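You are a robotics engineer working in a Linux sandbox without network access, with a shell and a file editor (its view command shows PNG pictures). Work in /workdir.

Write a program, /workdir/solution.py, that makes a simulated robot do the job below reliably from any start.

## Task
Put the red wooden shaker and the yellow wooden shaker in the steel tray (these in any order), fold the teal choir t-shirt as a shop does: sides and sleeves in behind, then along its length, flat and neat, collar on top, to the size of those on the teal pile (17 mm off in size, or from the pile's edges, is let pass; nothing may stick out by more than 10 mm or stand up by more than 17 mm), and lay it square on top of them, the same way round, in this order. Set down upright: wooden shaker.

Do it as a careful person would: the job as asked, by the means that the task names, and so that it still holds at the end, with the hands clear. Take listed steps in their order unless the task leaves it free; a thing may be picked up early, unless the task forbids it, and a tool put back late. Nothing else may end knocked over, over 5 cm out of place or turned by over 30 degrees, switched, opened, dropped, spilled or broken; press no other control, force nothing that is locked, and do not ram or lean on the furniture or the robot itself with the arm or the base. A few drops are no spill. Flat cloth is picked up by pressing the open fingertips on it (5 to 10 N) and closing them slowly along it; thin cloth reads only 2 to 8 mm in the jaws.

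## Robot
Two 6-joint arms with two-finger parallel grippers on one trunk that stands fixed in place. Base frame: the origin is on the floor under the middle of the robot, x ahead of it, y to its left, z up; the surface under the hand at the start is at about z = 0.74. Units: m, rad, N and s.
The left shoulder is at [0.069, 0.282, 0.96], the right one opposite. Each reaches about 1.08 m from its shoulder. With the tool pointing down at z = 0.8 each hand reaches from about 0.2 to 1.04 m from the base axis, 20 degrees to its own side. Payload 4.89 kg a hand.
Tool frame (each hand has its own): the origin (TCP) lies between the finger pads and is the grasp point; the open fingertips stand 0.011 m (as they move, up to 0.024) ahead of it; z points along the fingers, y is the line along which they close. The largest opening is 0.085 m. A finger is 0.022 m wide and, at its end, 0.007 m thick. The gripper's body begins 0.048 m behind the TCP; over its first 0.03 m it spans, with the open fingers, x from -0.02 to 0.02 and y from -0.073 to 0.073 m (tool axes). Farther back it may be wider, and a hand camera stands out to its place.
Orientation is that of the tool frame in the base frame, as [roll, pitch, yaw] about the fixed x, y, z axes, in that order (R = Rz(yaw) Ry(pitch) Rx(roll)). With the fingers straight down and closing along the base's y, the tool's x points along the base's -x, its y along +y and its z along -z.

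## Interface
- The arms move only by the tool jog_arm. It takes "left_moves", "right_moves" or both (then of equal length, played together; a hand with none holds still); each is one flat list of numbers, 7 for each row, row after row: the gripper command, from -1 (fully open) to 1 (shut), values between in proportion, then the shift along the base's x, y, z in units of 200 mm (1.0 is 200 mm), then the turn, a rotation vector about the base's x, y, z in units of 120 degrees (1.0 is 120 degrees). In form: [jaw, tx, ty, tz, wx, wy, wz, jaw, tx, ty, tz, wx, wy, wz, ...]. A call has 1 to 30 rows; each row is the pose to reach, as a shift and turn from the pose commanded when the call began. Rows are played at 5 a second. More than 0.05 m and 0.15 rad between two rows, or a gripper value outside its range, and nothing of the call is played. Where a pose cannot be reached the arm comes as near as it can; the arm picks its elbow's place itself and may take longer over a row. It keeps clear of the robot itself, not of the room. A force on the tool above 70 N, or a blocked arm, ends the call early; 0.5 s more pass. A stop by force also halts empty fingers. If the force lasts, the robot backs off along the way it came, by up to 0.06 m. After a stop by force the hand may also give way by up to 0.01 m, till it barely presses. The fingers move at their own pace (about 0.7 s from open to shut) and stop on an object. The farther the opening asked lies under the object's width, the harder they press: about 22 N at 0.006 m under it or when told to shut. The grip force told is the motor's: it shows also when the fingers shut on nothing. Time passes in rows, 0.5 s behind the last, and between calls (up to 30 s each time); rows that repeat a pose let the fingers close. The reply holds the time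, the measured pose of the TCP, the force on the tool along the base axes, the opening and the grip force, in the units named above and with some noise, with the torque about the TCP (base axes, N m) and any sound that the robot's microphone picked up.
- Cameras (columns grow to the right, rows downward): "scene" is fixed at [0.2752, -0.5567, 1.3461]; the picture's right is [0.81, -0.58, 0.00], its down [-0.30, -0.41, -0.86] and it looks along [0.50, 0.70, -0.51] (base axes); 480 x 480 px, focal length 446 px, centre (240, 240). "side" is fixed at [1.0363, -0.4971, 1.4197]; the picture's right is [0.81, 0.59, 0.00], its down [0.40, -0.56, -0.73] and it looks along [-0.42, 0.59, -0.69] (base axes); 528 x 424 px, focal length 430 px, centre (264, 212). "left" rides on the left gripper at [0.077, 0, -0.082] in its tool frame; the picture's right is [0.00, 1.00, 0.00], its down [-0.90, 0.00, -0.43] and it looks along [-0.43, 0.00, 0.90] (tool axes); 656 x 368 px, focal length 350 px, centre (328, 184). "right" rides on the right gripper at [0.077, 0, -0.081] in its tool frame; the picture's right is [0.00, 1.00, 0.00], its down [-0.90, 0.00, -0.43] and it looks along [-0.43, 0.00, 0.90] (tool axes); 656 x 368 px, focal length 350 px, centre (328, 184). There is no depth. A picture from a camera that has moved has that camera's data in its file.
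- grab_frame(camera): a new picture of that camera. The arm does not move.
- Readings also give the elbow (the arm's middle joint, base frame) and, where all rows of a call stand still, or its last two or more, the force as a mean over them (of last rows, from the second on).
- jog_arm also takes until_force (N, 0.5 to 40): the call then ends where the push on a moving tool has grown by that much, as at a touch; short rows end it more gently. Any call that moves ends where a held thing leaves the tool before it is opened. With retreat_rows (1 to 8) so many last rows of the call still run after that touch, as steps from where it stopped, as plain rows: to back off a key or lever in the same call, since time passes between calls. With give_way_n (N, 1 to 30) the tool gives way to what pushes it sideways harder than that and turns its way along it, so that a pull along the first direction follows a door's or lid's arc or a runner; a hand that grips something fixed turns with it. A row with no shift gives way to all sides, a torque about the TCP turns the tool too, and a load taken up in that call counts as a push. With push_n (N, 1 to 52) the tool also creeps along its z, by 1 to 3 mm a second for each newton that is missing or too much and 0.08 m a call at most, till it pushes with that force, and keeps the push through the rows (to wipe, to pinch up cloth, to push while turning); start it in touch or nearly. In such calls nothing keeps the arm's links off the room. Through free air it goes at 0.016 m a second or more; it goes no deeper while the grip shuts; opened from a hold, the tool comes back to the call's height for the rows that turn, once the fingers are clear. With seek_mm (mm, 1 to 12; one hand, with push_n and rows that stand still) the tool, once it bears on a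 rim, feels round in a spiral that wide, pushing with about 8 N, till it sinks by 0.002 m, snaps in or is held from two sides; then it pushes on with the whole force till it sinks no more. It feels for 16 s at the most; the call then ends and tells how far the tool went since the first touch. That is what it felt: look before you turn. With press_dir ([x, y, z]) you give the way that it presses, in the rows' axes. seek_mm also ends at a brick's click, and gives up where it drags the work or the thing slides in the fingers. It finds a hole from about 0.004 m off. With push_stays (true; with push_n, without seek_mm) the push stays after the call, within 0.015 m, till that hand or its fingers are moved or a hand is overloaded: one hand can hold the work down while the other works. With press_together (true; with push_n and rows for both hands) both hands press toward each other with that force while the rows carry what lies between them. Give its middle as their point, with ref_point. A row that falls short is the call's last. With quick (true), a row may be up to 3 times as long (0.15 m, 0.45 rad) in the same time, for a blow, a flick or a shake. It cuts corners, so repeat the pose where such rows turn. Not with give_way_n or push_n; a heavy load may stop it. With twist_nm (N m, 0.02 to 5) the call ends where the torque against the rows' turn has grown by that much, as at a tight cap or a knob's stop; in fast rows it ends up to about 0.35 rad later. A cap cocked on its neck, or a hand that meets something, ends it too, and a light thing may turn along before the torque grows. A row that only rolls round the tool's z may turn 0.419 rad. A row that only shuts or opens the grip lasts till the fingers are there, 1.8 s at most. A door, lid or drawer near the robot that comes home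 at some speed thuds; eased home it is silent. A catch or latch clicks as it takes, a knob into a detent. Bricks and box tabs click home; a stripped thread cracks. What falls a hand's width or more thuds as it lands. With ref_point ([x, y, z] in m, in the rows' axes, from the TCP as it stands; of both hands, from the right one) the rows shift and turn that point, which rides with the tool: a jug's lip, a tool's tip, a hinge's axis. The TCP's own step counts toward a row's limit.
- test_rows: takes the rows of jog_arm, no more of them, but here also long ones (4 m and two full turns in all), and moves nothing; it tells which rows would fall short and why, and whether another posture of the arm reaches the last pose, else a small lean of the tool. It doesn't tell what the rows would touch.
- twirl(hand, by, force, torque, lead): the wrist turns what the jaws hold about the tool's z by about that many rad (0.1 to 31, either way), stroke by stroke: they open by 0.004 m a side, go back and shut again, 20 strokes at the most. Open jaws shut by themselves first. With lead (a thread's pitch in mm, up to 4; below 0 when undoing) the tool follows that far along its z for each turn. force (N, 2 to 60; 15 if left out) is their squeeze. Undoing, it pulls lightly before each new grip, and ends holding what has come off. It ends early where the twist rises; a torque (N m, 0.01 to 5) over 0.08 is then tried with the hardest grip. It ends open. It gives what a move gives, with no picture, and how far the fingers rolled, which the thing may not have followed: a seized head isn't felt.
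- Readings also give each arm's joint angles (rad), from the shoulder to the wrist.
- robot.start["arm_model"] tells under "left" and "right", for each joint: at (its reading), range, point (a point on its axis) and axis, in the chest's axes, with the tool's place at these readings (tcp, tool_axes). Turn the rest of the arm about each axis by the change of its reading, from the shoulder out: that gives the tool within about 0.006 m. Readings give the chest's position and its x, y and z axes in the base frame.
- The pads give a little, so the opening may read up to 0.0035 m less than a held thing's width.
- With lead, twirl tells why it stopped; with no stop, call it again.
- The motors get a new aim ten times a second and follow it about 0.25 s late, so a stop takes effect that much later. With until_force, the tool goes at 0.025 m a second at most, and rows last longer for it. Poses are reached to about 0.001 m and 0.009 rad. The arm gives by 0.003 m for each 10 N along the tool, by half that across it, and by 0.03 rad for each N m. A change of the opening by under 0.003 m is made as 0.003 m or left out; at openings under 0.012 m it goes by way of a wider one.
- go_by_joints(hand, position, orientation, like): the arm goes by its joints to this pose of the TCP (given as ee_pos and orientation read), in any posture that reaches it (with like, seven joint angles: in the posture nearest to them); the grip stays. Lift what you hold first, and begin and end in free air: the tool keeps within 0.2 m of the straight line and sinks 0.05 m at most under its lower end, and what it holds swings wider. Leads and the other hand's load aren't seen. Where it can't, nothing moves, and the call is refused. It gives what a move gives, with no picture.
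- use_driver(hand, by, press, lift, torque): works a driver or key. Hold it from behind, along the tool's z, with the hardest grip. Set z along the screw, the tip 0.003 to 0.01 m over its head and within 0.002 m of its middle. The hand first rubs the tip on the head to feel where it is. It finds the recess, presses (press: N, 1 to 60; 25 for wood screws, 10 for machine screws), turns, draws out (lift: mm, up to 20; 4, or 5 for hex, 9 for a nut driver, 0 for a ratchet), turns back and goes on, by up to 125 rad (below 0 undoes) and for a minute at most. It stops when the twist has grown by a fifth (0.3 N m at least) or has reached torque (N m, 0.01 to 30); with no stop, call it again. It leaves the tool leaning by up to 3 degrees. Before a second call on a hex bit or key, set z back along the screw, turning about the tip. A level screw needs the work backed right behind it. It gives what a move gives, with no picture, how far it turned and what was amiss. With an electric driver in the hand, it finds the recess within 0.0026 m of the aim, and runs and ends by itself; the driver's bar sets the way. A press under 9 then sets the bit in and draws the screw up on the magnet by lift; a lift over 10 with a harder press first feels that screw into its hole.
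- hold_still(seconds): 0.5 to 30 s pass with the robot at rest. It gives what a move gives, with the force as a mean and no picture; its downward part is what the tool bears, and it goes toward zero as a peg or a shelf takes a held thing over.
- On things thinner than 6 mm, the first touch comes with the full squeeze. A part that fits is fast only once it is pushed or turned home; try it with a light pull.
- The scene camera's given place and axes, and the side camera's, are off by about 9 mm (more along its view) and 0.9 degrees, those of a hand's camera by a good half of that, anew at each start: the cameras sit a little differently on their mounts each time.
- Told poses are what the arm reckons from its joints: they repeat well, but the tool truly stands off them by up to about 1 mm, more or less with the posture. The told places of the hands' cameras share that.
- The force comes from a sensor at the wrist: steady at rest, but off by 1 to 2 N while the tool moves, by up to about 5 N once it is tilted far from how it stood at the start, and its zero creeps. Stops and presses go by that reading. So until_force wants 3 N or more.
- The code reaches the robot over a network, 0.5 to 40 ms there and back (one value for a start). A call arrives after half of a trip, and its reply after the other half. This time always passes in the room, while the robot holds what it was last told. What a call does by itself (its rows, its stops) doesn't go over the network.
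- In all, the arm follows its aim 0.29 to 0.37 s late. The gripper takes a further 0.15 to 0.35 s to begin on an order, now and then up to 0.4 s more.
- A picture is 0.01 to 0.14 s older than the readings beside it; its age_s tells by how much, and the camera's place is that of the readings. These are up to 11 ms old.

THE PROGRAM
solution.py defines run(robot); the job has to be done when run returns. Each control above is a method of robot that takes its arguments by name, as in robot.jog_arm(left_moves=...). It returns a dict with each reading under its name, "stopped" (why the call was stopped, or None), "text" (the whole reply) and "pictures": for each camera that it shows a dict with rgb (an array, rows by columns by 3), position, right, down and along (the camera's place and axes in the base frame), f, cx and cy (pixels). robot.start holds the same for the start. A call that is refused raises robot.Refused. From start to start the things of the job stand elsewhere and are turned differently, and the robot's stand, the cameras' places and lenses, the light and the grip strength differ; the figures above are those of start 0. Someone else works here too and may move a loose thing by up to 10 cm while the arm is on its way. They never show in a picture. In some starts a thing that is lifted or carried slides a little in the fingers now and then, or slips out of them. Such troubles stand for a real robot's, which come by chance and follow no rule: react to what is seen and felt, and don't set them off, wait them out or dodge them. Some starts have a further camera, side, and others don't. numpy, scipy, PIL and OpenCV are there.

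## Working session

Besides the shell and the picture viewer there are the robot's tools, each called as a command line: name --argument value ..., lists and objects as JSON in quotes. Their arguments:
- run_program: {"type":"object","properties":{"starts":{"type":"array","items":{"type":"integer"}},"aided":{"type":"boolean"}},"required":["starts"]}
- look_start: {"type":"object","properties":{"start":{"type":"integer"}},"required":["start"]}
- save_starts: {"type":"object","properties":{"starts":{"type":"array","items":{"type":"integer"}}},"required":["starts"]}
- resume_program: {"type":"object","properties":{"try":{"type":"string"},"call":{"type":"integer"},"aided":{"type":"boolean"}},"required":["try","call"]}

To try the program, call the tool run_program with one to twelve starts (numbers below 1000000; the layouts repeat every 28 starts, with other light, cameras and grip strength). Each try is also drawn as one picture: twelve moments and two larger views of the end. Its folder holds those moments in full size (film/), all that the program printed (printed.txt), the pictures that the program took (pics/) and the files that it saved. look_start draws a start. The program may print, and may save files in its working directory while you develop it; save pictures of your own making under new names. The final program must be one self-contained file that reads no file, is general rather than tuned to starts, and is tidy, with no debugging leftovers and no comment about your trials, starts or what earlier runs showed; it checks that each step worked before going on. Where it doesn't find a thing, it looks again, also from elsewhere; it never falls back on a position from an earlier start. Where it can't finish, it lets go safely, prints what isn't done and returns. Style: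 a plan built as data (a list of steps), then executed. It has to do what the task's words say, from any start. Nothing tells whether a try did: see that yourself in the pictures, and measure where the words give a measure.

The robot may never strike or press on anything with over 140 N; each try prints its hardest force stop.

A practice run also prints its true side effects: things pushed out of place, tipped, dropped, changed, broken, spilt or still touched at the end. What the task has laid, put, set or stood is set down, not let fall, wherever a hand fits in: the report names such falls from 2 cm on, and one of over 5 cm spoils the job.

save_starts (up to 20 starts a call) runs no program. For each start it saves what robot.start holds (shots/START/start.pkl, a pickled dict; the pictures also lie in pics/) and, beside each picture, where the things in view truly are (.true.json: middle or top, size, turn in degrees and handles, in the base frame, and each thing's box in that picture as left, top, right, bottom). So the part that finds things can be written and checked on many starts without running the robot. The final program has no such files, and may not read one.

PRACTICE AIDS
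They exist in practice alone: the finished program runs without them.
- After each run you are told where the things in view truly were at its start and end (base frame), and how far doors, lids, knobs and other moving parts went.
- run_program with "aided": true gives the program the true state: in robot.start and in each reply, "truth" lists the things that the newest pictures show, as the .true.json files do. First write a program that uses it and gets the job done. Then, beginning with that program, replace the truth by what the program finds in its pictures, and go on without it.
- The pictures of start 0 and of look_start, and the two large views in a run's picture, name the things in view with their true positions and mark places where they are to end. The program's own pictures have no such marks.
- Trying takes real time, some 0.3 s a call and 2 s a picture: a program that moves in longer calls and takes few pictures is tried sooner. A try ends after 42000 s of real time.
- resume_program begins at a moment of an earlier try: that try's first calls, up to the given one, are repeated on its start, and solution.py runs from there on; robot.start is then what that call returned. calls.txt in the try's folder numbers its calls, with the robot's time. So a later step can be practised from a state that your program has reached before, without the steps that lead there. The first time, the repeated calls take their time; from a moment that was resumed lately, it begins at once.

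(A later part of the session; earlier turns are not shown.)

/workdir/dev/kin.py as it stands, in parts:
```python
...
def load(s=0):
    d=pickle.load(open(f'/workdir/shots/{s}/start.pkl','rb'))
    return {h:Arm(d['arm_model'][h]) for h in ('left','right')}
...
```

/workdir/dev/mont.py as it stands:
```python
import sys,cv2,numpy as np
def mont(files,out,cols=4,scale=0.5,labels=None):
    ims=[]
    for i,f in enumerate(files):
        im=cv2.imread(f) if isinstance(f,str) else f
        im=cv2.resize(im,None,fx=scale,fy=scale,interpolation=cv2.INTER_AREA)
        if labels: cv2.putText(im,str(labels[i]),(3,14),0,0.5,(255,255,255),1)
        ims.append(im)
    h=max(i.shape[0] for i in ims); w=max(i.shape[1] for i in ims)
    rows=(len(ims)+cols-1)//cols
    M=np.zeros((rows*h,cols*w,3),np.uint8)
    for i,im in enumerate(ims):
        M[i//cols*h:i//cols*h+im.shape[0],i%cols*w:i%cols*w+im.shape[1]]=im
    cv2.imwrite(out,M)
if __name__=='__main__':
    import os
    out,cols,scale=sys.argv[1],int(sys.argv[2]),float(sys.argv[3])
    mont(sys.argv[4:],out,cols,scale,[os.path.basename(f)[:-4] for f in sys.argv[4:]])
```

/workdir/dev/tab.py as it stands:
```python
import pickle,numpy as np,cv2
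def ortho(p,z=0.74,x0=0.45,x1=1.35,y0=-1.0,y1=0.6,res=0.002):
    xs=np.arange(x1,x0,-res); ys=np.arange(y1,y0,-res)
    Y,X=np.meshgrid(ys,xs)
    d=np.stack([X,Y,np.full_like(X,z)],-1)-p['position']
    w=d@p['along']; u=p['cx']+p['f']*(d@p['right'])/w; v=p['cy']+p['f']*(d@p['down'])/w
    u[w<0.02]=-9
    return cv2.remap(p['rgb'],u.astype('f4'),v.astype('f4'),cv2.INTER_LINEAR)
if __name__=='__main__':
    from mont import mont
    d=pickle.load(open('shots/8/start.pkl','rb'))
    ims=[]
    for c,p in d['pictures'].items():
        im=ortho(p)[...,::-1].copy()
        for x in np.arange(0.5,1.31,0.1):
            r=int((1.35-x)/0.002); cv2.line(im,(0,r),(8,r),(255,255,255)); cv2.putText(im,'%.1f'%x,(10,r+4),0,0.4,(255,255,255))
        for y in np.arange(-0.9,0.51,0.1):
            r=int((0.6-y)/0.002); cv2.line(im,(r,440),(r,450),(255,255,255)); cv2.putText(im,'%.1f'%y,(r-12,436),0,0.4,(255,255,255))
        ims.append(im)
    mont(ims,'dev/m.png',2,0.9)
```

View /workdir/dev/m.png

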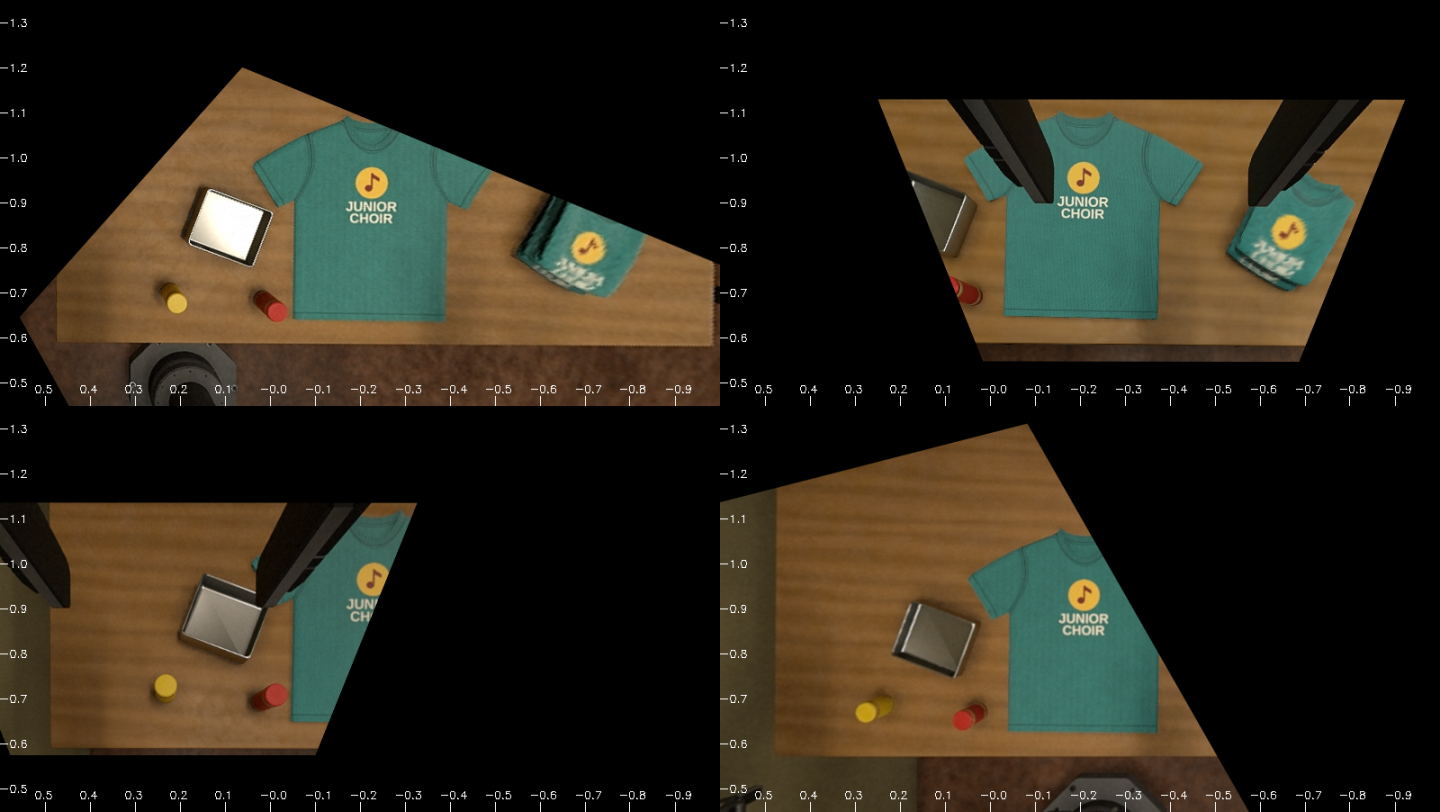

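```bash
cd /workdir; cat > dev/lib.py <<'E'
import time, json, pickle
import numpy as np, cv2
from scipy.spatial.transform import Rotation as Rot

DOWN = np.diag([-1.0, 1.0, -1.0])
TABLE = 0.74
def rot(axis, deg):
    a = np.asarray(axis, float)
    return Rot.from_rotvec(a / np.linalg.norm(a) * np.radians(deg)).as_matrix()
def tool(yaw=0.0, lean=0.0, toward=None):
    """fingers down, turned by yaw; then leaned so that they point toward azimuth `toward`"""
    R = rot([0, 0, 1], yaw) @ DOWN
    a = np.radians(yaw if toward is None else toward)
    return rot([np.sin(a), -np.cos(a), 0], lean) @ R
def jaw(width):
    return float(np.clip(1 - 2 * width / 0.085, -1, 1))

class Rig:
    def __init__(s, robot):
        s.robot = robot; s.last = robot.start
        s.jaw = {h: (1.0 if s.last[h + '_width'] < 0.012 and s.last[h+'_grasp_force']>3 else jaw(s.last[h + '_width'])) for h in ('left', 'right')}
        s.t0 = time.time(); s.n=0
    def pose(s, h):
        return np.array(s.last[h + '_ee_pos']), Rot.from_euler('xyz', s.last[h + '_orientation']).as_matrix()
    def play(s, tracks, **kw):
        """tracks: hand -> list of (p, R, jaw) rows, absolute"""
        n = max(len(t) for t in tracks.values())
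        k = -(-n // 30); size = -(-n // k)
        for i in range(0, n, size):
            args = {}
            for h, t in tracks.items():
                t = t + [t[-1]] * (n - len(t))
                p0, R0 = s.pose(h); rows = []
                for p, R, j in t[i:i + size]:
                    rows += [j, *((p - p0) / 0.2), *(Rot.from_matrix(R @ R0.T).as_rotvec() / np.radians(120))]
                    s.jaw[h] = j
                args[h + '_moves'] = [float(v) for v in rows]
            s.last = s.robot.jog_arm(**args, **kw); s.n+=1
            if s.last['stopped']:
                if 'until_force' not in kw: print('STOP', s.last['stopped'])
                break
        return s.last
    def go(s, speed=0.2, turn=0.62, hold=0, opts=None, **ways):
        """ways: hand=[(p,R,jaw),...] waypoints; None keeps the former value"""
        ways = {h: (w if isinstance(w, list) else [w]) for h, w in ways.items()}
        cur = {h: (*s.pose(h), s.jaw[h]) for h in ways}
        tracks = {h: [] for h in ways}
        for i in range(max(len(w) for w in ways.values())):
            nxt = {}; n = 1
            for h, w in ways.items():
                g = list(w[min(i, len(w) - 1)]) + [None, None]
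                nxt[h] = tuple(c if v is None else v for c, v in zip(cur[h], g))
                nxt[h] = (np.asarray(nxt[h][0], float), *nxt[h][1:])
                d = np.linalg.norm(nxt[h][0] - cur[h][0]); a = Rot.from_matrix(nxt[h][1] @ cur[h][1].T).magnitude()
                n = max(n, int(np.ceil(max(d / speed, a / turn) * 5 - 1e-6)))
            for h in ways:
                (p0, R0, j0), (p1, R1, j1) = cur[h], nxt[h]
                w = Rot.from_matrix(R1 @ R0.T).as_rotvec()
                tracks[h] += [(p0 + (p1 - p0) * t, Rot.from_rotvec(w * t).as_matrix() @ R0, j0 + (j1 - j0) * t) for t in np.arange(1, n + 1) / n]
            cur = nxt
        for h in ways: tracks[h] += [tracks[h][-1]] * hold
        return s.play(tracks, **(opts or {}))
    def jaws(s, rows=1, opts=None, hold=0, **js):
        tr = {}
        for h, j in js.items():
            p, R = s.pose(h)
            tr[h] = [(p, R, s.jaw[h] + (j - s.jaw[h]) * t) for t in np.arange(1, rows + 1) / rows] + [(p,R,j)]*hold
        return s.play(tr, **(opts or {}))
    def look(s, cam):
        r = s.robot.grab_frame(camera=cam); s.n+=1
        s.last = r
        return r['pictures'][cam]
    def say(s, tag):
        r = s.last
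        print(f"[{s.n}] {tag} t={r['clock']:.1f} real={time.time()-s.t0:.0f}", *[f"{h[0]}: {r[h+'_ee_pos']} w={r[h+'_width']} F={r[h+'_contact_force']}" for h in ('left','right')], 'stopped=',r['stopped'], flush=True)
    def truth(s, name='teal choir t-shirt'):
        for t in s.last.get('truth', []) or []:
            if t['name'] == name: return t
E
cat > dev/e1.py <<'E'
def run(robot):
    g = Rig(robot)
    print(type(robot.start['truth']), robot.start['truth'])
    g.go(right=([0.72,-0.62,1.05], tool(0,10)), left=([0.7,0.15,1.05],tool(0,10)))
    g.say('over pile'); print(g.last['text']); print(list(g.last['pictures']))
    g.look('right'); print(g.last['truth'])
    g.go(right=([0.75,-0.25,1.2], tool(0,25)))
    g.look('right'); print(g.last['truth'])
    g.go(right=([0.70,-0.25,0.78], tool(0), jaw(0.05)))
    g.say('above')
    g.go(right=([0.70,-0.25,0.745],), speed=0.03, opts=dict(until_force=4))
    g.say('touch'); print(g.last['text'])
    g.look('right')
    g.jaws(rows=10, hold=3, right=1.0, opts=dict(push_n=7))
    g.say('pinched'); print(g.last['text'])
    g.look('right'); g.look('scene')
    g.go(right=([0.70,-0.25,0.82],), speed=0.1)
    g.say('lift'); g.look('right'); g.look('scene'); g.look('side'); print(g.truth())
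    g.go(right=([0.72,-0.25,0.95],), speed=0.1)
    g.say('lift'); g.look('right'); g.look('scene'); g.look('side'); print(g.truth())
    g.go(right=([0.74,-0.25,1.2],), speed=0.1)
    g.say('lift'); g.look('right'); g.look('scene'); g.look('side'); print(g.truth())
E
cat dev/lib.py dev/e1.py > solution.py
```

```text
(no output)
```

run_program --starts '[0]' --aided true

```text
start 0: the program crashed; ended at 4 s after 2 calls; force stops 0; side effects: none; picture: runs/004_start0/film.png
truly, at the start (base frame, m): wooden shaker middle [0.663, 0.058, 0.77], turned -112.0 degrees; choir tray top [0.825, 0.125, 0.744], turned -78.0 degrees; wooden shaker middle [0.667, 0.221, 0.77], turned -91.0 degrees; teal choir t-shirt middle [0.882, -0.23, 0.742], its own corners (two of the hem, then the upper outer ends) [[0.65, -0.064, 0.742], [0.651, -0.397, 0.742], [0.997, -0.482, 0.743], [0.996, 0.022, 0.743]], the middle of its top edge [1.085, -0.23, 0.742], 100% lying open; steel tray middle [0.825, 0.125, 0.755], turned -78.0 degrees
truly, at the end (base frame, m): wooden shaker middle [0.663, 0.058, 0.77], turned -112.0 degrees; choir tray top [0.825, 0.125, 0.744], turned -78.0 degrees; wooden shaker middle [0.667, 0.221, 0.77], turned -91.0 degrees; teal choir t-shirt middle [0.882, -0.23, 0.742], its own corners (two of the hem, then the upper outer ends) [[0.65, -0.064, 0.742], [0.651, -0.397, 0.742], [0.997, -0.482, 0.743], [0.996, 0.022, 0.743]], the middle of its top edge [1.085, -0.23, 0.742], 100% lying open; steel tray middle [0.825, 0.125, 0.755], turned -78.0 degrees; folded teal t-shirt middle [0.898, -0.654, 0.771], turned -106.0 degrees; folded teal t-shirt middle [0.897, -0.651, 0.75], turned -109.0 degrees
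.218, 0.389, 0.0, 1.391, 1.946, 1.607, 0.216]
left_elbow: [0.216, 0.378, 1.353]
right_ee_pos: [0.72, -0.6199, 1.0502]
right_orientation: [-3.142, 0.175, 3.14]
right_contact_force: [-0.6, 0.1, -0.1]
right_ft_torque: [0.0, -0.08, 0.01]
right_width: 0.0852
right_grasp_force: 0.1
right_joint angles: [-0.52, 0.37, 0.0, 1.415, 1.937, 1.485, -0.513]
right_elbow: [0.1968, -0.4899, 1.3562]
left joints allow a turn about the tool's z of: [3.142, -2.793]
right joints allow a turn about the tool's z of: [3.491, -2.443]
chest position: [-0.0001, 0.0001, 0.96]
chest axes: [[1.0, 0.0, 0.0], [0.0, 1.0, 0.0], [0.0, 0.0, 1.0]]
[]
[{'name': 'wooden shaker', 'centre': [0.663, 0.058, 0.77], 'size': [0.042, 0.042, 0.06], 'yaw': -112.0, 'tilt': 0, 'foot_top_z': [0.74, 0.8]}, {'name': 'choir tray', 'top': [0.825, 0.125, 0.744], 'size': [0.142, 0.122], 'yaw': -78.0}, {'name': 'wooden shaker', 'centre': [0.667, 0.221, 0.77], 'size': [0.042, 0.042, 0.06], 'yaw': -91.0, 'tilt': 0, 'foot_top_z': [0.74, 0.8]}, {'name': 'teal choir t-shirt', 'centre': [0.882, -0.23, 0.742], 'corners': [[0.651, -0.397, 0.742], [0.997, -0.482, 0.743], [0.996, 0.022, 0.743], [0.65, -0.064, 0.742]], 'top_z': 0.748, 'own_corners': [[0.65, -0.064, 0.742], [0.651, -0.397, 0.742], [0.997, -0.482, 0.743], [0.996, 0.022, 0.743]], 'lies_open': 1.0, 'neck': [1.085, -0.23, 0.742]}, {'name': 'steel tray', 'centre': [0.825, 0.125, 0.755], 'size': [0.15, 0.13, 0.03], 'yaw': -78.0, 'tilt': 0, 'foot_top_z': [0.74, 0.77]}, {'name': 'folded teal t-shirt', 'centre': [0.898, -0.654, 0.771], 'size': [0.189, 0.229, 0.021], 'yaw': -106.0, 'tilt': 0, 'foot_top_z': [0.761, 0.782]}, {'name': 'folded teal t-shirt', 'centre': [0.897, -0.651, 0.75], 'size': [0.189, 0.229, 0.021], 'yaw': -109.0, 'tilt': 0, 'foot_top_z': [0.738, 0.762]}]
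Traceback (most recent call last):
  File "solution.py", line 85, in run
    g.go(right=([0.75,-0.25,1.2], tool(0,25)))
    ~~~~^^^^^^^^^^^^^^^^^^^^^^^^^^^^^^^^^^^^^^
  File "solution.py", line 46, in go
    cur = {h: (*s.pose(h), s.jaw[h]) for h in ways}
                ~~~~~~^^^
  File "solution.py", line 24, in pose
    return np.array(s.last[h + '_ee_pos']), Rot.from_euler('xyz', s.last[h + '_orientation']).as_matrix()
                    ~~~~~~^^^^^^^^^^^^^^^
KeyError: 'right_ee_pos'
```

```bash
cd /workdir; python3 - <<'E'
s=open('dev/lib.py').read()
s=s.replace("        s.last = r\n        return r['pictures'][cam]","        s.last = {**s.last, **r}\n        return r['pictures'][cam]")
open('dev/lib.py','w').write(s)
E
sed -i 's/print(type(robot.start.*$/pass/; s/; print(g.last\[.truth.\])//; s/; print(g.last\[.text.\]); print(list.*$//' dev/e1.py
cat dev/lib.py dev/e1.py > solution.py
```

```text
(no output)
```

run_program --starts '[0]' --aided true

```text
start 0: the program ran to its end; ended at 21 s after 22 calls; force stops 0; side effects: choir tee is still touched; picture: runs/005_start0/film.png
truly, at the start (base frame, m): wooden shaker middle [0.663, 0.058, 0.77], turned -112.0 degrees; choir tray top [0.825, 0.125, 0.744], turned -78.0 degrees; wooden shaker middle [0.667, 0.221, 0.77], turned -91.0 degrees; teal choir t-shirt middle [0.882, -0.23, 0.742], its own corners (two of the hem, then the upper outer ends) [[0.65, -0.064, 0.742], [0.651, -0.397, 0.742], [0.997, -0.482, 0.743], [0.996, 0.022, 0.743]], the middle of its top edge [1.085, -0.23, 0.742], 100% lying open; steel tray middle [0.825, 0.125, 0.755], turned -78.0 degrees
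truly, at the end (base frame, m): wooden shaker middle [0.663, 0.058, 0.77], turned -112.0 degrees; choir tray top [0.825, 0.125, 0.744], turned -78.0 degrees; wooden shaker middle [0.667, 0.221, 0.77], turned -91.0 degrees; teal choir t-shirt middle [0.757, -0.248, 0.98], its own corners (two of the hem, then the upper outer ends) [[0.684, -0.261, 1.017], [0.713, -0.267, 1.043], [0.724, -0.3, 0.828], [0.711, -0.197, 0.813]], the middle of its top edge [0.805, -0.339, 0.832], 12% lying open; steel tray middle [0.825, 0.125, 0.755], turned -78.0 degrees
 [0.6996, 0.15, 1.0503] w=0.0852 F=[0.6, -1.0, 0.1] r: [0.7004, -0.2497, 0.7664] w=0.0036 F=[-0.8, 0.1, 7.8] stopped= None
clock: 14.5
left_ee_pos: [0.6996, 0.15, 1.0503]
left_orientation: [3.14, 0.175, -3.14]
left_contact_force: [0.6, -1.0, 0.1]
left_mean force: [0.53, -0.77, 0.06]
left_ft_torque: [0.17, 0.09, -0.01]
left_width: 0.0852
left_grasp_force: 0.1
left_joint angles: [0.22, 0.387, 0.0, 1.395, 1.95, 1.611, 0.218]
left_elbow: [0.2149, 0.3781, 1.354]
right_ee_pos: [0.7004, -0.2497, 0.7664]
right_orientation: [-3.138, 0.0, -3.142]
right_contact_force: [-0.8, 0.1, 7.8]
right_mean force: [0.02, 0.44, 8.13]
right_ft_torque: [-0.02, 0.02, 0.01]
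right_width: 0.0036
right_grasp_force: 21.8
right_joint angles: [0.058, 0.696, 0.0, 1.662, 2.358, 1.574, 0.058]
right_elbow: [0.332, -0.397, 1.2862]
right joints allow a turn about the tool's z of: [2.967, -2.967]
chest position: [-0.0003, 0.0002, 0.96]
chest axes: [[1.0, 0.0, 0.0002], [0.0, 1.0, -0.0001], [-0.0002, 0.0001, 1.0]]
[11] lift t=15.8 real=105 l: [0.6998, 0.1499, 1.0502] w=0.0852 F=[0.3, -0.6, 0.0] r: [0.6997, -0.2507, 0.8181] w=0.0031 F=[0.2, 0.3, -0.1] stopped= None
{'name': 'teal choir t-shirt', 'centre': [0.871, -0.234, 0.748], 'corners': [[0.639, -0.354, 0.753], [1.093, -0.285, 0.742], [0.959, 0.02, 0.743], [0.631, -0.106, 0.742]], 'top_z': 0.815, 'own_corners': [[0.631, -0.106, 0.742], [0.639, -0.354, 0.753], [0.979, -0.477, 0.743], [0.969, 0.014, 0.743]], 'lies_open': 0.96, 'neck': [1.078, -0.23, 0.742]}
[15] lift t=17.9 real=133 l: [0.6998, 0.1499, 1.0502] w=0.0852 F=[0.2, -0.9, -0.2] r: [0.7197, -0.2494, 0.9499] w=0.0031 F=[-0.2, -0.1, -0.6] stopped= None
{'name': 'teal choir t-shirt', 'centre': [0.837, -0.24, 0.789], 'corners': [[0.888, -0.465, 0.743], [1.038, -0.18, 0.743], [0.886, -0.004, 0.743], [0.647, -0.258, 0.773]], 'top_z': 0.946, 'own_corners': [[0.647, -0.258, 0.773], [0.683, -0.276, 0.797], [0.9, -0.46, 0.743], [0.898, -0.009, 0.743]], 'lies_open': 0.63, 'neck': [1.033, -0.236, 0.742]}
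[19] lift t=21.2 real=176 l: [0.6998, 0.1499, 1.0502] w=0.0852 F=[0.5, -1.0, 0.3] r: [0.7403, -0.2509, 1.1989] w=0.0031 F=[0.2, -0.1, -0.5] stopped= None
{'name': 'teal choir t-shirt', 'centre': [0.757, -0.247, 0.98], 'corners': [[0.719, -0.312, 0.849], [0.821, -0.328, 0.828], [0.792, -0.175, 0.821], [0.676, -0.222, 1.015]], 'top_z': 1.193, 'own_corners': [[0.684, -0.261, 1.017], [0.713, -0.267, 1.043], [0.724, -0.3, 0.828], [0.711, -0.197, 0.813]], 'lies_open': 0.12, 'neck': [0.806, -0.339, 0.832]}
```

```bash
cd /workdir; ls runs/005_start0 runs/005_start0/*/; cat runs/005_start0/calls.txt; grep '^\[' runs/005_start0/printed.txt | cut -c1-200; python3 dev/mont.py dev/m.png 4 0.6 runs/005_start0/pics/0{0[1-9],[1-9]?}_*.png
```

```text
runs/005_start0:
calls.txt
film
film.png
pics
printed.txt
solution.py

runs/005_start0/film/:
00_0s.png
01_6s.png
02_6s.png
03_14s.png
04_15s.png
05_15s.png
06_16s.png
07_16s.png
08_18s.png
09_21s.png
10_21s.png
11_21s.png

runs/005_start0/pics/:
000_left.json
000_left.png
000_right.json
000_right.png
000_scene.json
000_scene.png
000_side.json
000_side.png
002_right.json
002_right.png
005_right.json
005_right.png
008_right.json
008_right.png
011_right.json
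011_right.png
012_scene.json
012_scene.png
014_right.json
014_right.png
015_scene.json
015_scene.png
016_side.json
016_side.png
018_right.json
018_right.png
019_scene.json
019_scene.png
020_side.json
020_side.png
022_right.json
022_right.png
023_scene.json
023_scene.png
024_side.json
024_side.png
1 2.9 s jog_arm
2 2.9 s grab_frame
3 5.9 s jog_arm
4 5.9 s grab_frame
5 8.8 s jog_arm
6 10.4 s jog_arm
7 10.4 s grab_frame
8 14.5 s jog_arm
9 14.5 s grab_frame
10 14.5 s grab_frame
11 15.8 s jog_arm
12 15.8 s grab_frame
13 15.8 s grab_frame
14 15.8 s grab_frame
15 17.9 s jog_arm
16 17.9 s grab_frame
17 17.9 s grab_frame
18 17.9 s grab_frame
19 21.2 s jog_arm
20 21.2 s grab_frame
21 21.2 s grab_frame
22 21.2 s grab_frame
[1] over pile t=2.9 real=5 l: [0.6997, 0.15, 1.0504] w=0.0852 F=[0.4, -0.1, 0.3] r: [0.7199, -0.6201, 1.0503] w=0.0852 F=[-0.5, -0.1, 0.4] stopped= None
[5] above t=8.8 real=15 l: [0.6997, 0.15, 1.0503] w=0.0852 F=[-0.3, -0.7, 0.3] r: [0.6994, -0.2499, 0.7801] w=0.0499 F=[0.3, -0.2, 0.9] stopped= None
[6] touch t=10.4 real=27 l: [0.6998, 0.15, 1.0503] w=0.0852 F=[0.4, -0.9, -0.1] r: [0.7002, -0.2501, 0.7638] w=0.0504 F=[-0.1, -0.2, 1.9] stopped= stopped in row 5 (right hand): the force on the tool 
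[8] pinched t=14.5 real=83 l: [0.6996, 0.15, 1.0503] w=0.0852 F=[0.6, -1.0, 0.1] r: [0.7004, -0.2497, 0.7664] w=0.0036 F=[-0.8, 0.1, 7.8] stopped= None
[11] lift t=15.8 real=105 l: [0.6998, 0.1499, 1.0502] w=0.0852 F=[0.3, -0.6, 0.0] r: [0.6997, -0.2507, 0.8181] w=0.0031 F=[0.2, 0.3, -0.1] stopped= None
[15] lift t=17.9 real=133 l: [0.6998, 0.1499, 1.0502] w=0.0852 F=[0.2, -0.9, -0.2] r: [0.7197, -0.2494, 0.9499] w=0.0031 F=[-0.2, -0.1, -0.6] stopped= None
[19] lift t=21.2 real=176 l: [0.6998, 0.1499, 1.0502] w=0.0852 F=[0.5, -1.0, 0.3] r: [0.7403, -0.2509, 1.1989] w=0.0031 F=[0.2, -0.1, -0.5] stopped= None
```

View /workdir/dev/m.png

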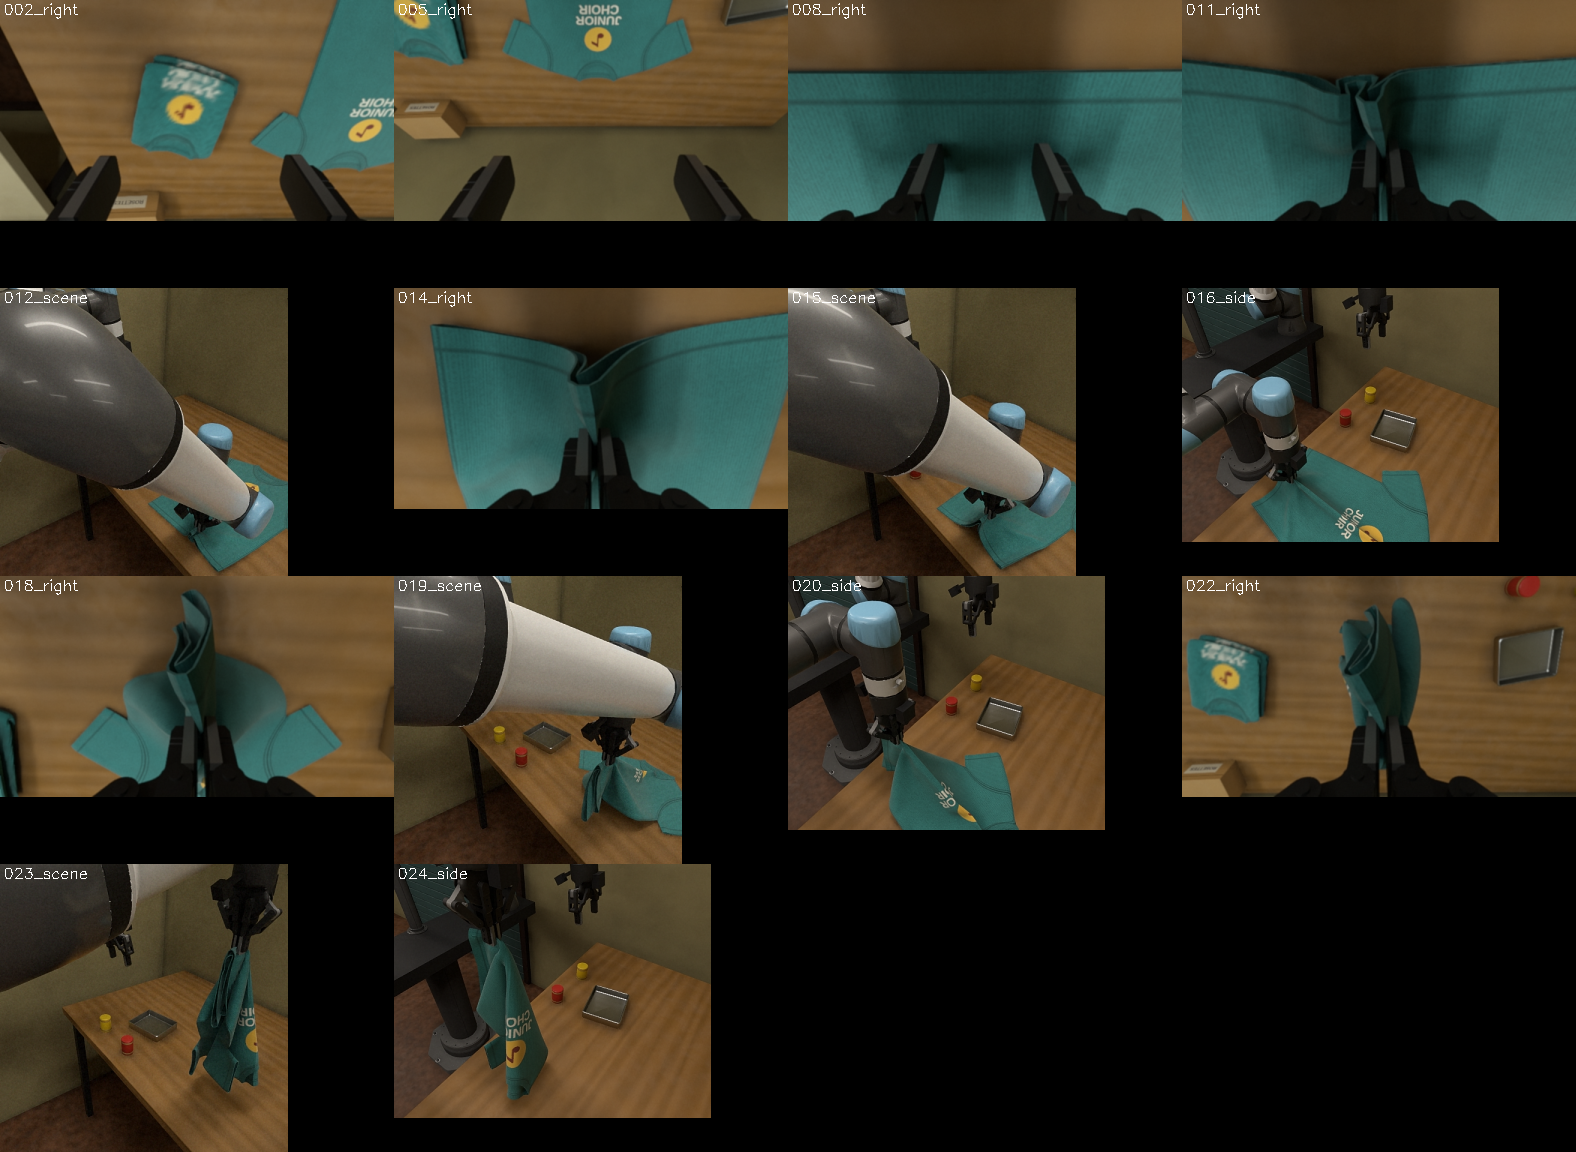

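```bash
cd /workdir; which gcc g++ cc clang tcc rustc go as ld make; python3 -c "import numba" ; python3 -c "import mujoco"; python3 - <<'E'
import pkgutil; print(sorted(m.name for m in pkgutil.iter_modules() if 'site-packages' in str(m.module_finder)))
E
lscpu | egrep 'Model name|Flags' | cut -c1-900
python3 - <<'E'
import cv2,numpy as np
a=cv2.imread('runs/005_start0/pics/002_right.png')[70:290,190:430]
b=cv2.imread('runs/005_start0/pics/011_right.png')[80:300,190:430]
cv2.imwrite('dev/m.png',cv2.resize(np.hstack([a,b]),None,fx=3,fy=3,interpolation=cv2.INTER_CUBIC))
E
```

```text
['OpenGL', 'PIL', 'absl', 'etils', 'fsspec', 'glfw', 'importlib_resources', 'mujoco', 'numpy', 'scipy', 'typing_extensions', 'zipp']which: no gcc in (/usr/local/sbin:/usr/local/bin:/usr/sbin:/usr/bin:/sbin:/bin)
which: no g++ in (/usr/local/sbin:/usr/local/bin:/usr/sbin:/usr/bin:/sbin:/bin)
which: no cc in (/usr/local/sbin:/usr/local/bin:/usr/sbin:/usr/bin:/sbin:/bin)
which: no clang in (/usr/local/sbin:/usr/local/bin:/usr/sbin:/usr/bin:/sbin:/bin)
which: no tcc in (/usr/local/sbin:/usr/local/bin:/usr/sbin:/usr/bin:/sbin:/bin)
which: no rustc in (/usr/local/sbin:/usr/local/bin:/usr/sbin:/usr/bin:/sbin:/bin)
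which: no go in (/usr/local/sbin:/usr/local/bin:/usr/sbin:/usr/bin:/sbin:/bin)
which: no as in (/usr/local/sbin:/usr/local/bin:/usr/sbin:/usr/bin:/sbin:/bin)
which: no ld in (/usr/local/sbin:/usr/local/bin:/usr/sbin:/usr/bin:/sbin:/bin)
which: no make in (/usr/local/sbin:/usr/local/bin:/usr/sbin:/usr/bin:/sbin:/bin)
Traceback (most recent call last):
  File "<string>", line 1, in <module>
    import numba
ModuleNotFoundError: No module named 'numba'
bash: lscpu: command not found
```

View /workdir/dev/m.png

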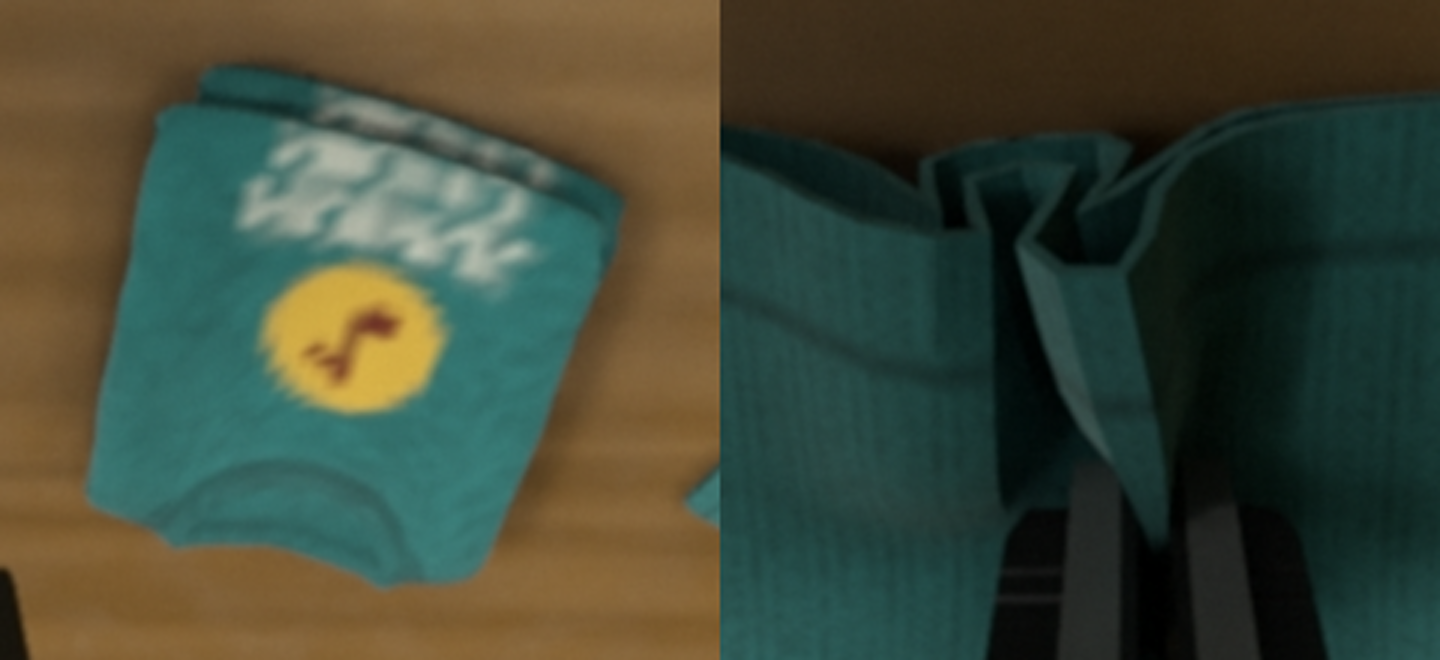

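View /workdir/runs/005_start0/film.png

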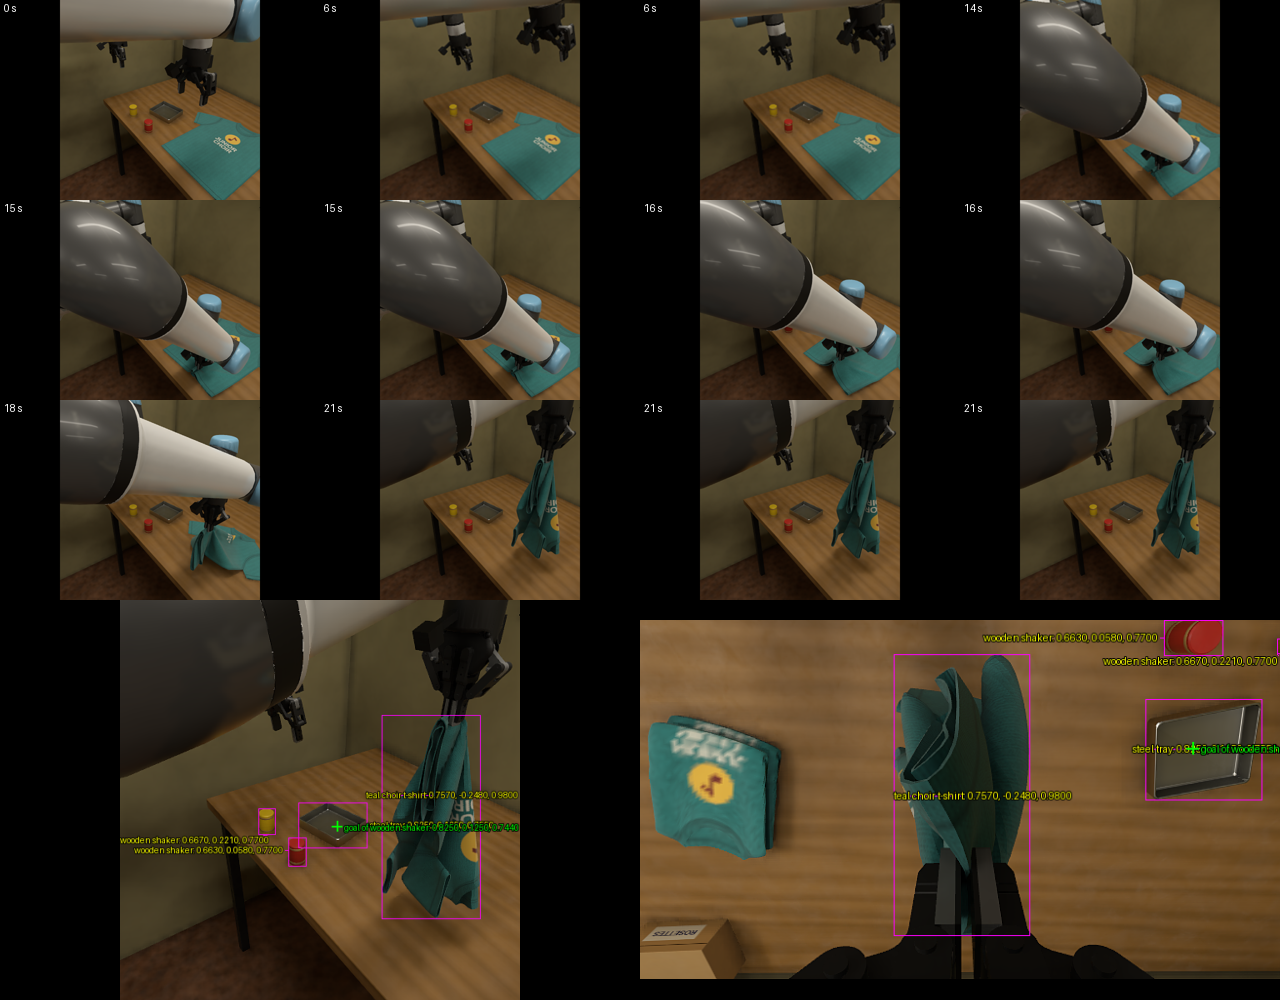

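```bash
cd /workdir
cat > dev/outl.py <<'E'
import sys; sys.path.insert(0,'dev')
import pickle,json,numpy as np,cv2
from PIL import Image
def loadpic(f):
    p={k:np.array(v) if isinstance(v,list) else v for k,v in json.load(open(f[:-4]+'.json')).items()}
    p['rgb']=np.array(Image.open(f).convert('RGB')); return p
if __name__=='__main__':
    from tab import ortho
    ims=[]
    for s in (13,10):
        d=pickle.load(open(f'shots/{s}/start.pkl','rb')); p=d['pictures']['right']
        t=[t for t in json.load(open(f'shots/{s}/pics/000_right.true.json'))['things'] if 'neck' in t][0]
        c=np.array(t['own_corners']); o=(c[0]+c[1])/2; eu=np.array(t['neck'])-o; eu[2]=0; eu/=np.linalg.norm(eu); ev=np.cross([0,0,1],eu)
        res=0.0007
        V,U=np.meshgrid(np.arange(0.28,-0.28,-res),np.arange(0.48,-0.03,-res))
        P=o+U[...,None]*eu+V[...,None]*ev; P[...,2]=0.743
        dd=P-p['position']; w=dd@p['along']
        im=cv2.remap(p['rgb'],(p['cx']+p['f']*(dd@p['right'])/w).astype('f4'),(p['cy']+p['f']*(dd@p['down'])/w).astype('f4'),cv2.INTER_CUBIC)[...,::-1].copy()
        for u in np.arange(0,0.46,0.05):
            r=int((0.48-u)/res); cv2.putText(im,'%.2f'%u,(0,r+4),0,0.4,(255,255,255))
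            for v in np.arange(-0.25,0.26,0.05): cv2.circle(im,(int((0.28-v)/res),r),1,(255,255,255),-1)
        ims.append(im)
    cv2.imwrite('dev/m.png',np.hstack(ims))
E
python3 dev/outl.py
```

```text
(no output)
```

View /workdir/dev/m.png

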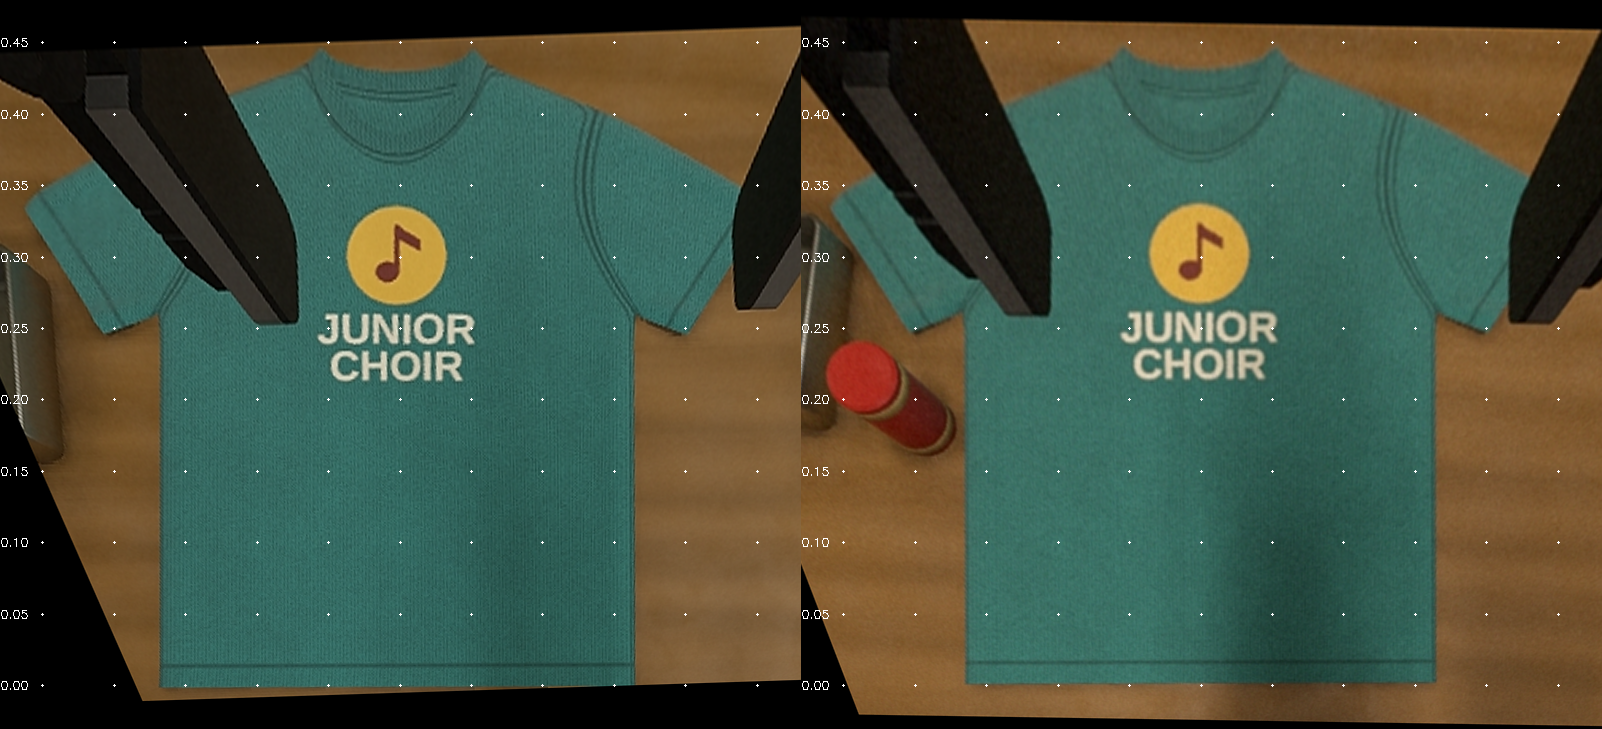

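```bash
cd /workdir
cat >> dev/lib.py <<'E'

def unit(deg): return np.array([np.cos(np.radians(deg)), np.sin(np.radians(deg)), 0.0])
def at(p, z): return np.array([p[0], p[1], z])
def up(dz): return np.array([0, 0, dz])
def frame(t):
    c = np.array(t['own_corners']); o = (c[0] + c[1]) / 2
    eu = np.array(t['neck']) - o; eu[2] = 0; eu /= np.linalg.norm(eu)
    return o, eu, np.cross([0, 0, 1], eu)
def pinch(g, width=0.036, z=0.767, force=7, rows=5, **pts):
    """pts: hand=(p,R)"""
    g.go(**{h: [(at(p, z + 0.04), R, jaw(width)), (at(p, z),)] for h, (p, R) in pts.items()})
    g.jaws(rows=1, opts=dict(push_n=force), **{h: jaw(width) for h in pts})
    g.say('pressed')
    g.jaws(rows=rows, hold=2, opts=dict(push_n=force), **{h: 1.0 for h in pts})
    g.say('pinched')
E
cat > dev/e2.py <<'E'
def run(robot):
    g = Rig(robot)
    T = robot.start['truth']
    tray = g.truth('steel tray'); shirt = g.truth()
    for k, s in enumerate([t for t in T if t['name'] == 'wooden shaker']):
        p = np.array(s['centre']); q = np.array(tray['centre']) + (0.033 if k == 0 else -0.033) * unit(tray['yaw'])
        R = tool(0, 10)
        g.go(left=[(at(p, 0.87), R, jaw(0.07)), (at(p, 0.785),)])
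        g.jaws(left=1.0, hold=1); g.say('shaker')
        g.go(left=[(at(p, 0.88),), (at(q, 0.88),), (at(q, 0.80),)])
        g.go(left=(at(q, 0.789),), speed=0.05)
        g.jaws(left=jaw(0.056))
        g.go(left=(at(q, 0.88),))
    o, eu, ev = frame(shirt)
    A = o + 0.018 * eu + 0.092 * ev
    g.go(left=(at(A, 0.88), tool(0)), right=([0.85, -0.2, 0.95], tool(0)))
    pinch(g, left=(A, tool(0)))
    g.look('left')
    A = A - 0.13 * eu; B = A + 0.382 * eu
    g.go(left=[(at(g.pose('left')[0], 0.778),), (at(A, 0.778),)], speed=0.15)
    g.say('dragged'); g.look('right'); print(g.truth())
    pinch(g, right=(B, tool(0)))
    g.look('right'); g.look('left')
    A, B = g.pose('left')[0], g.pose('right')[0]
    L = np.linalg.norm((A - B)[:2]) + 0.004; mid = (A + B) / 2
    def both(m, yaw): return dict(left=(m - L / 2 * unit(yaw), tool(yaw)), right=(m + L / 2 * unit(yaw), tool(yaw)))
    def path(ms, **kw):
        w = [both(np.array(m), y) for m, y in ms]
        g.go(left=[x['left'] for x in w], right=[x['right'] for x in w], **kw)
    path([(at(mid, 0.93), 0)] + [(at(mid, 0.93) + (np.array([0.48, -0.2, 0.93]) - at(mid, 0.93)) * t, -90 * t) for t in np.arange(1, 13) / 12], speed=0.24, turn=0.7)
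    g.say('hanging'); g.look('side'); g.look('left'); g.look('scene'); print(g.truth())
    path([([0.55, -0.2, 0.81], -90), ([0.78, -0.2, 0.80], -90), ([0.85, -0.2, 0.770], -90)], speed=0.15)
    g.say('laid'); g.look('side'); g.look('left'); g.look('right'); print(g.truth())
    g.jaws(left=jaw(0.03), right=jaw(0.03))
    path([([0.86, -0.2, 0.83], -90)], speed=0.15)
    g.go(left=([0.72, 0.1, 1.0], tool(-90)), right=([0.66, -0.2, 1.08], tool(0)))
    g.say('done'); g.look('side'); g.look('left'); g.look('right'); print(g.truth())
E
cat dev/lib.py dev/e2.py > solution.py
```

```text
(no output)
```

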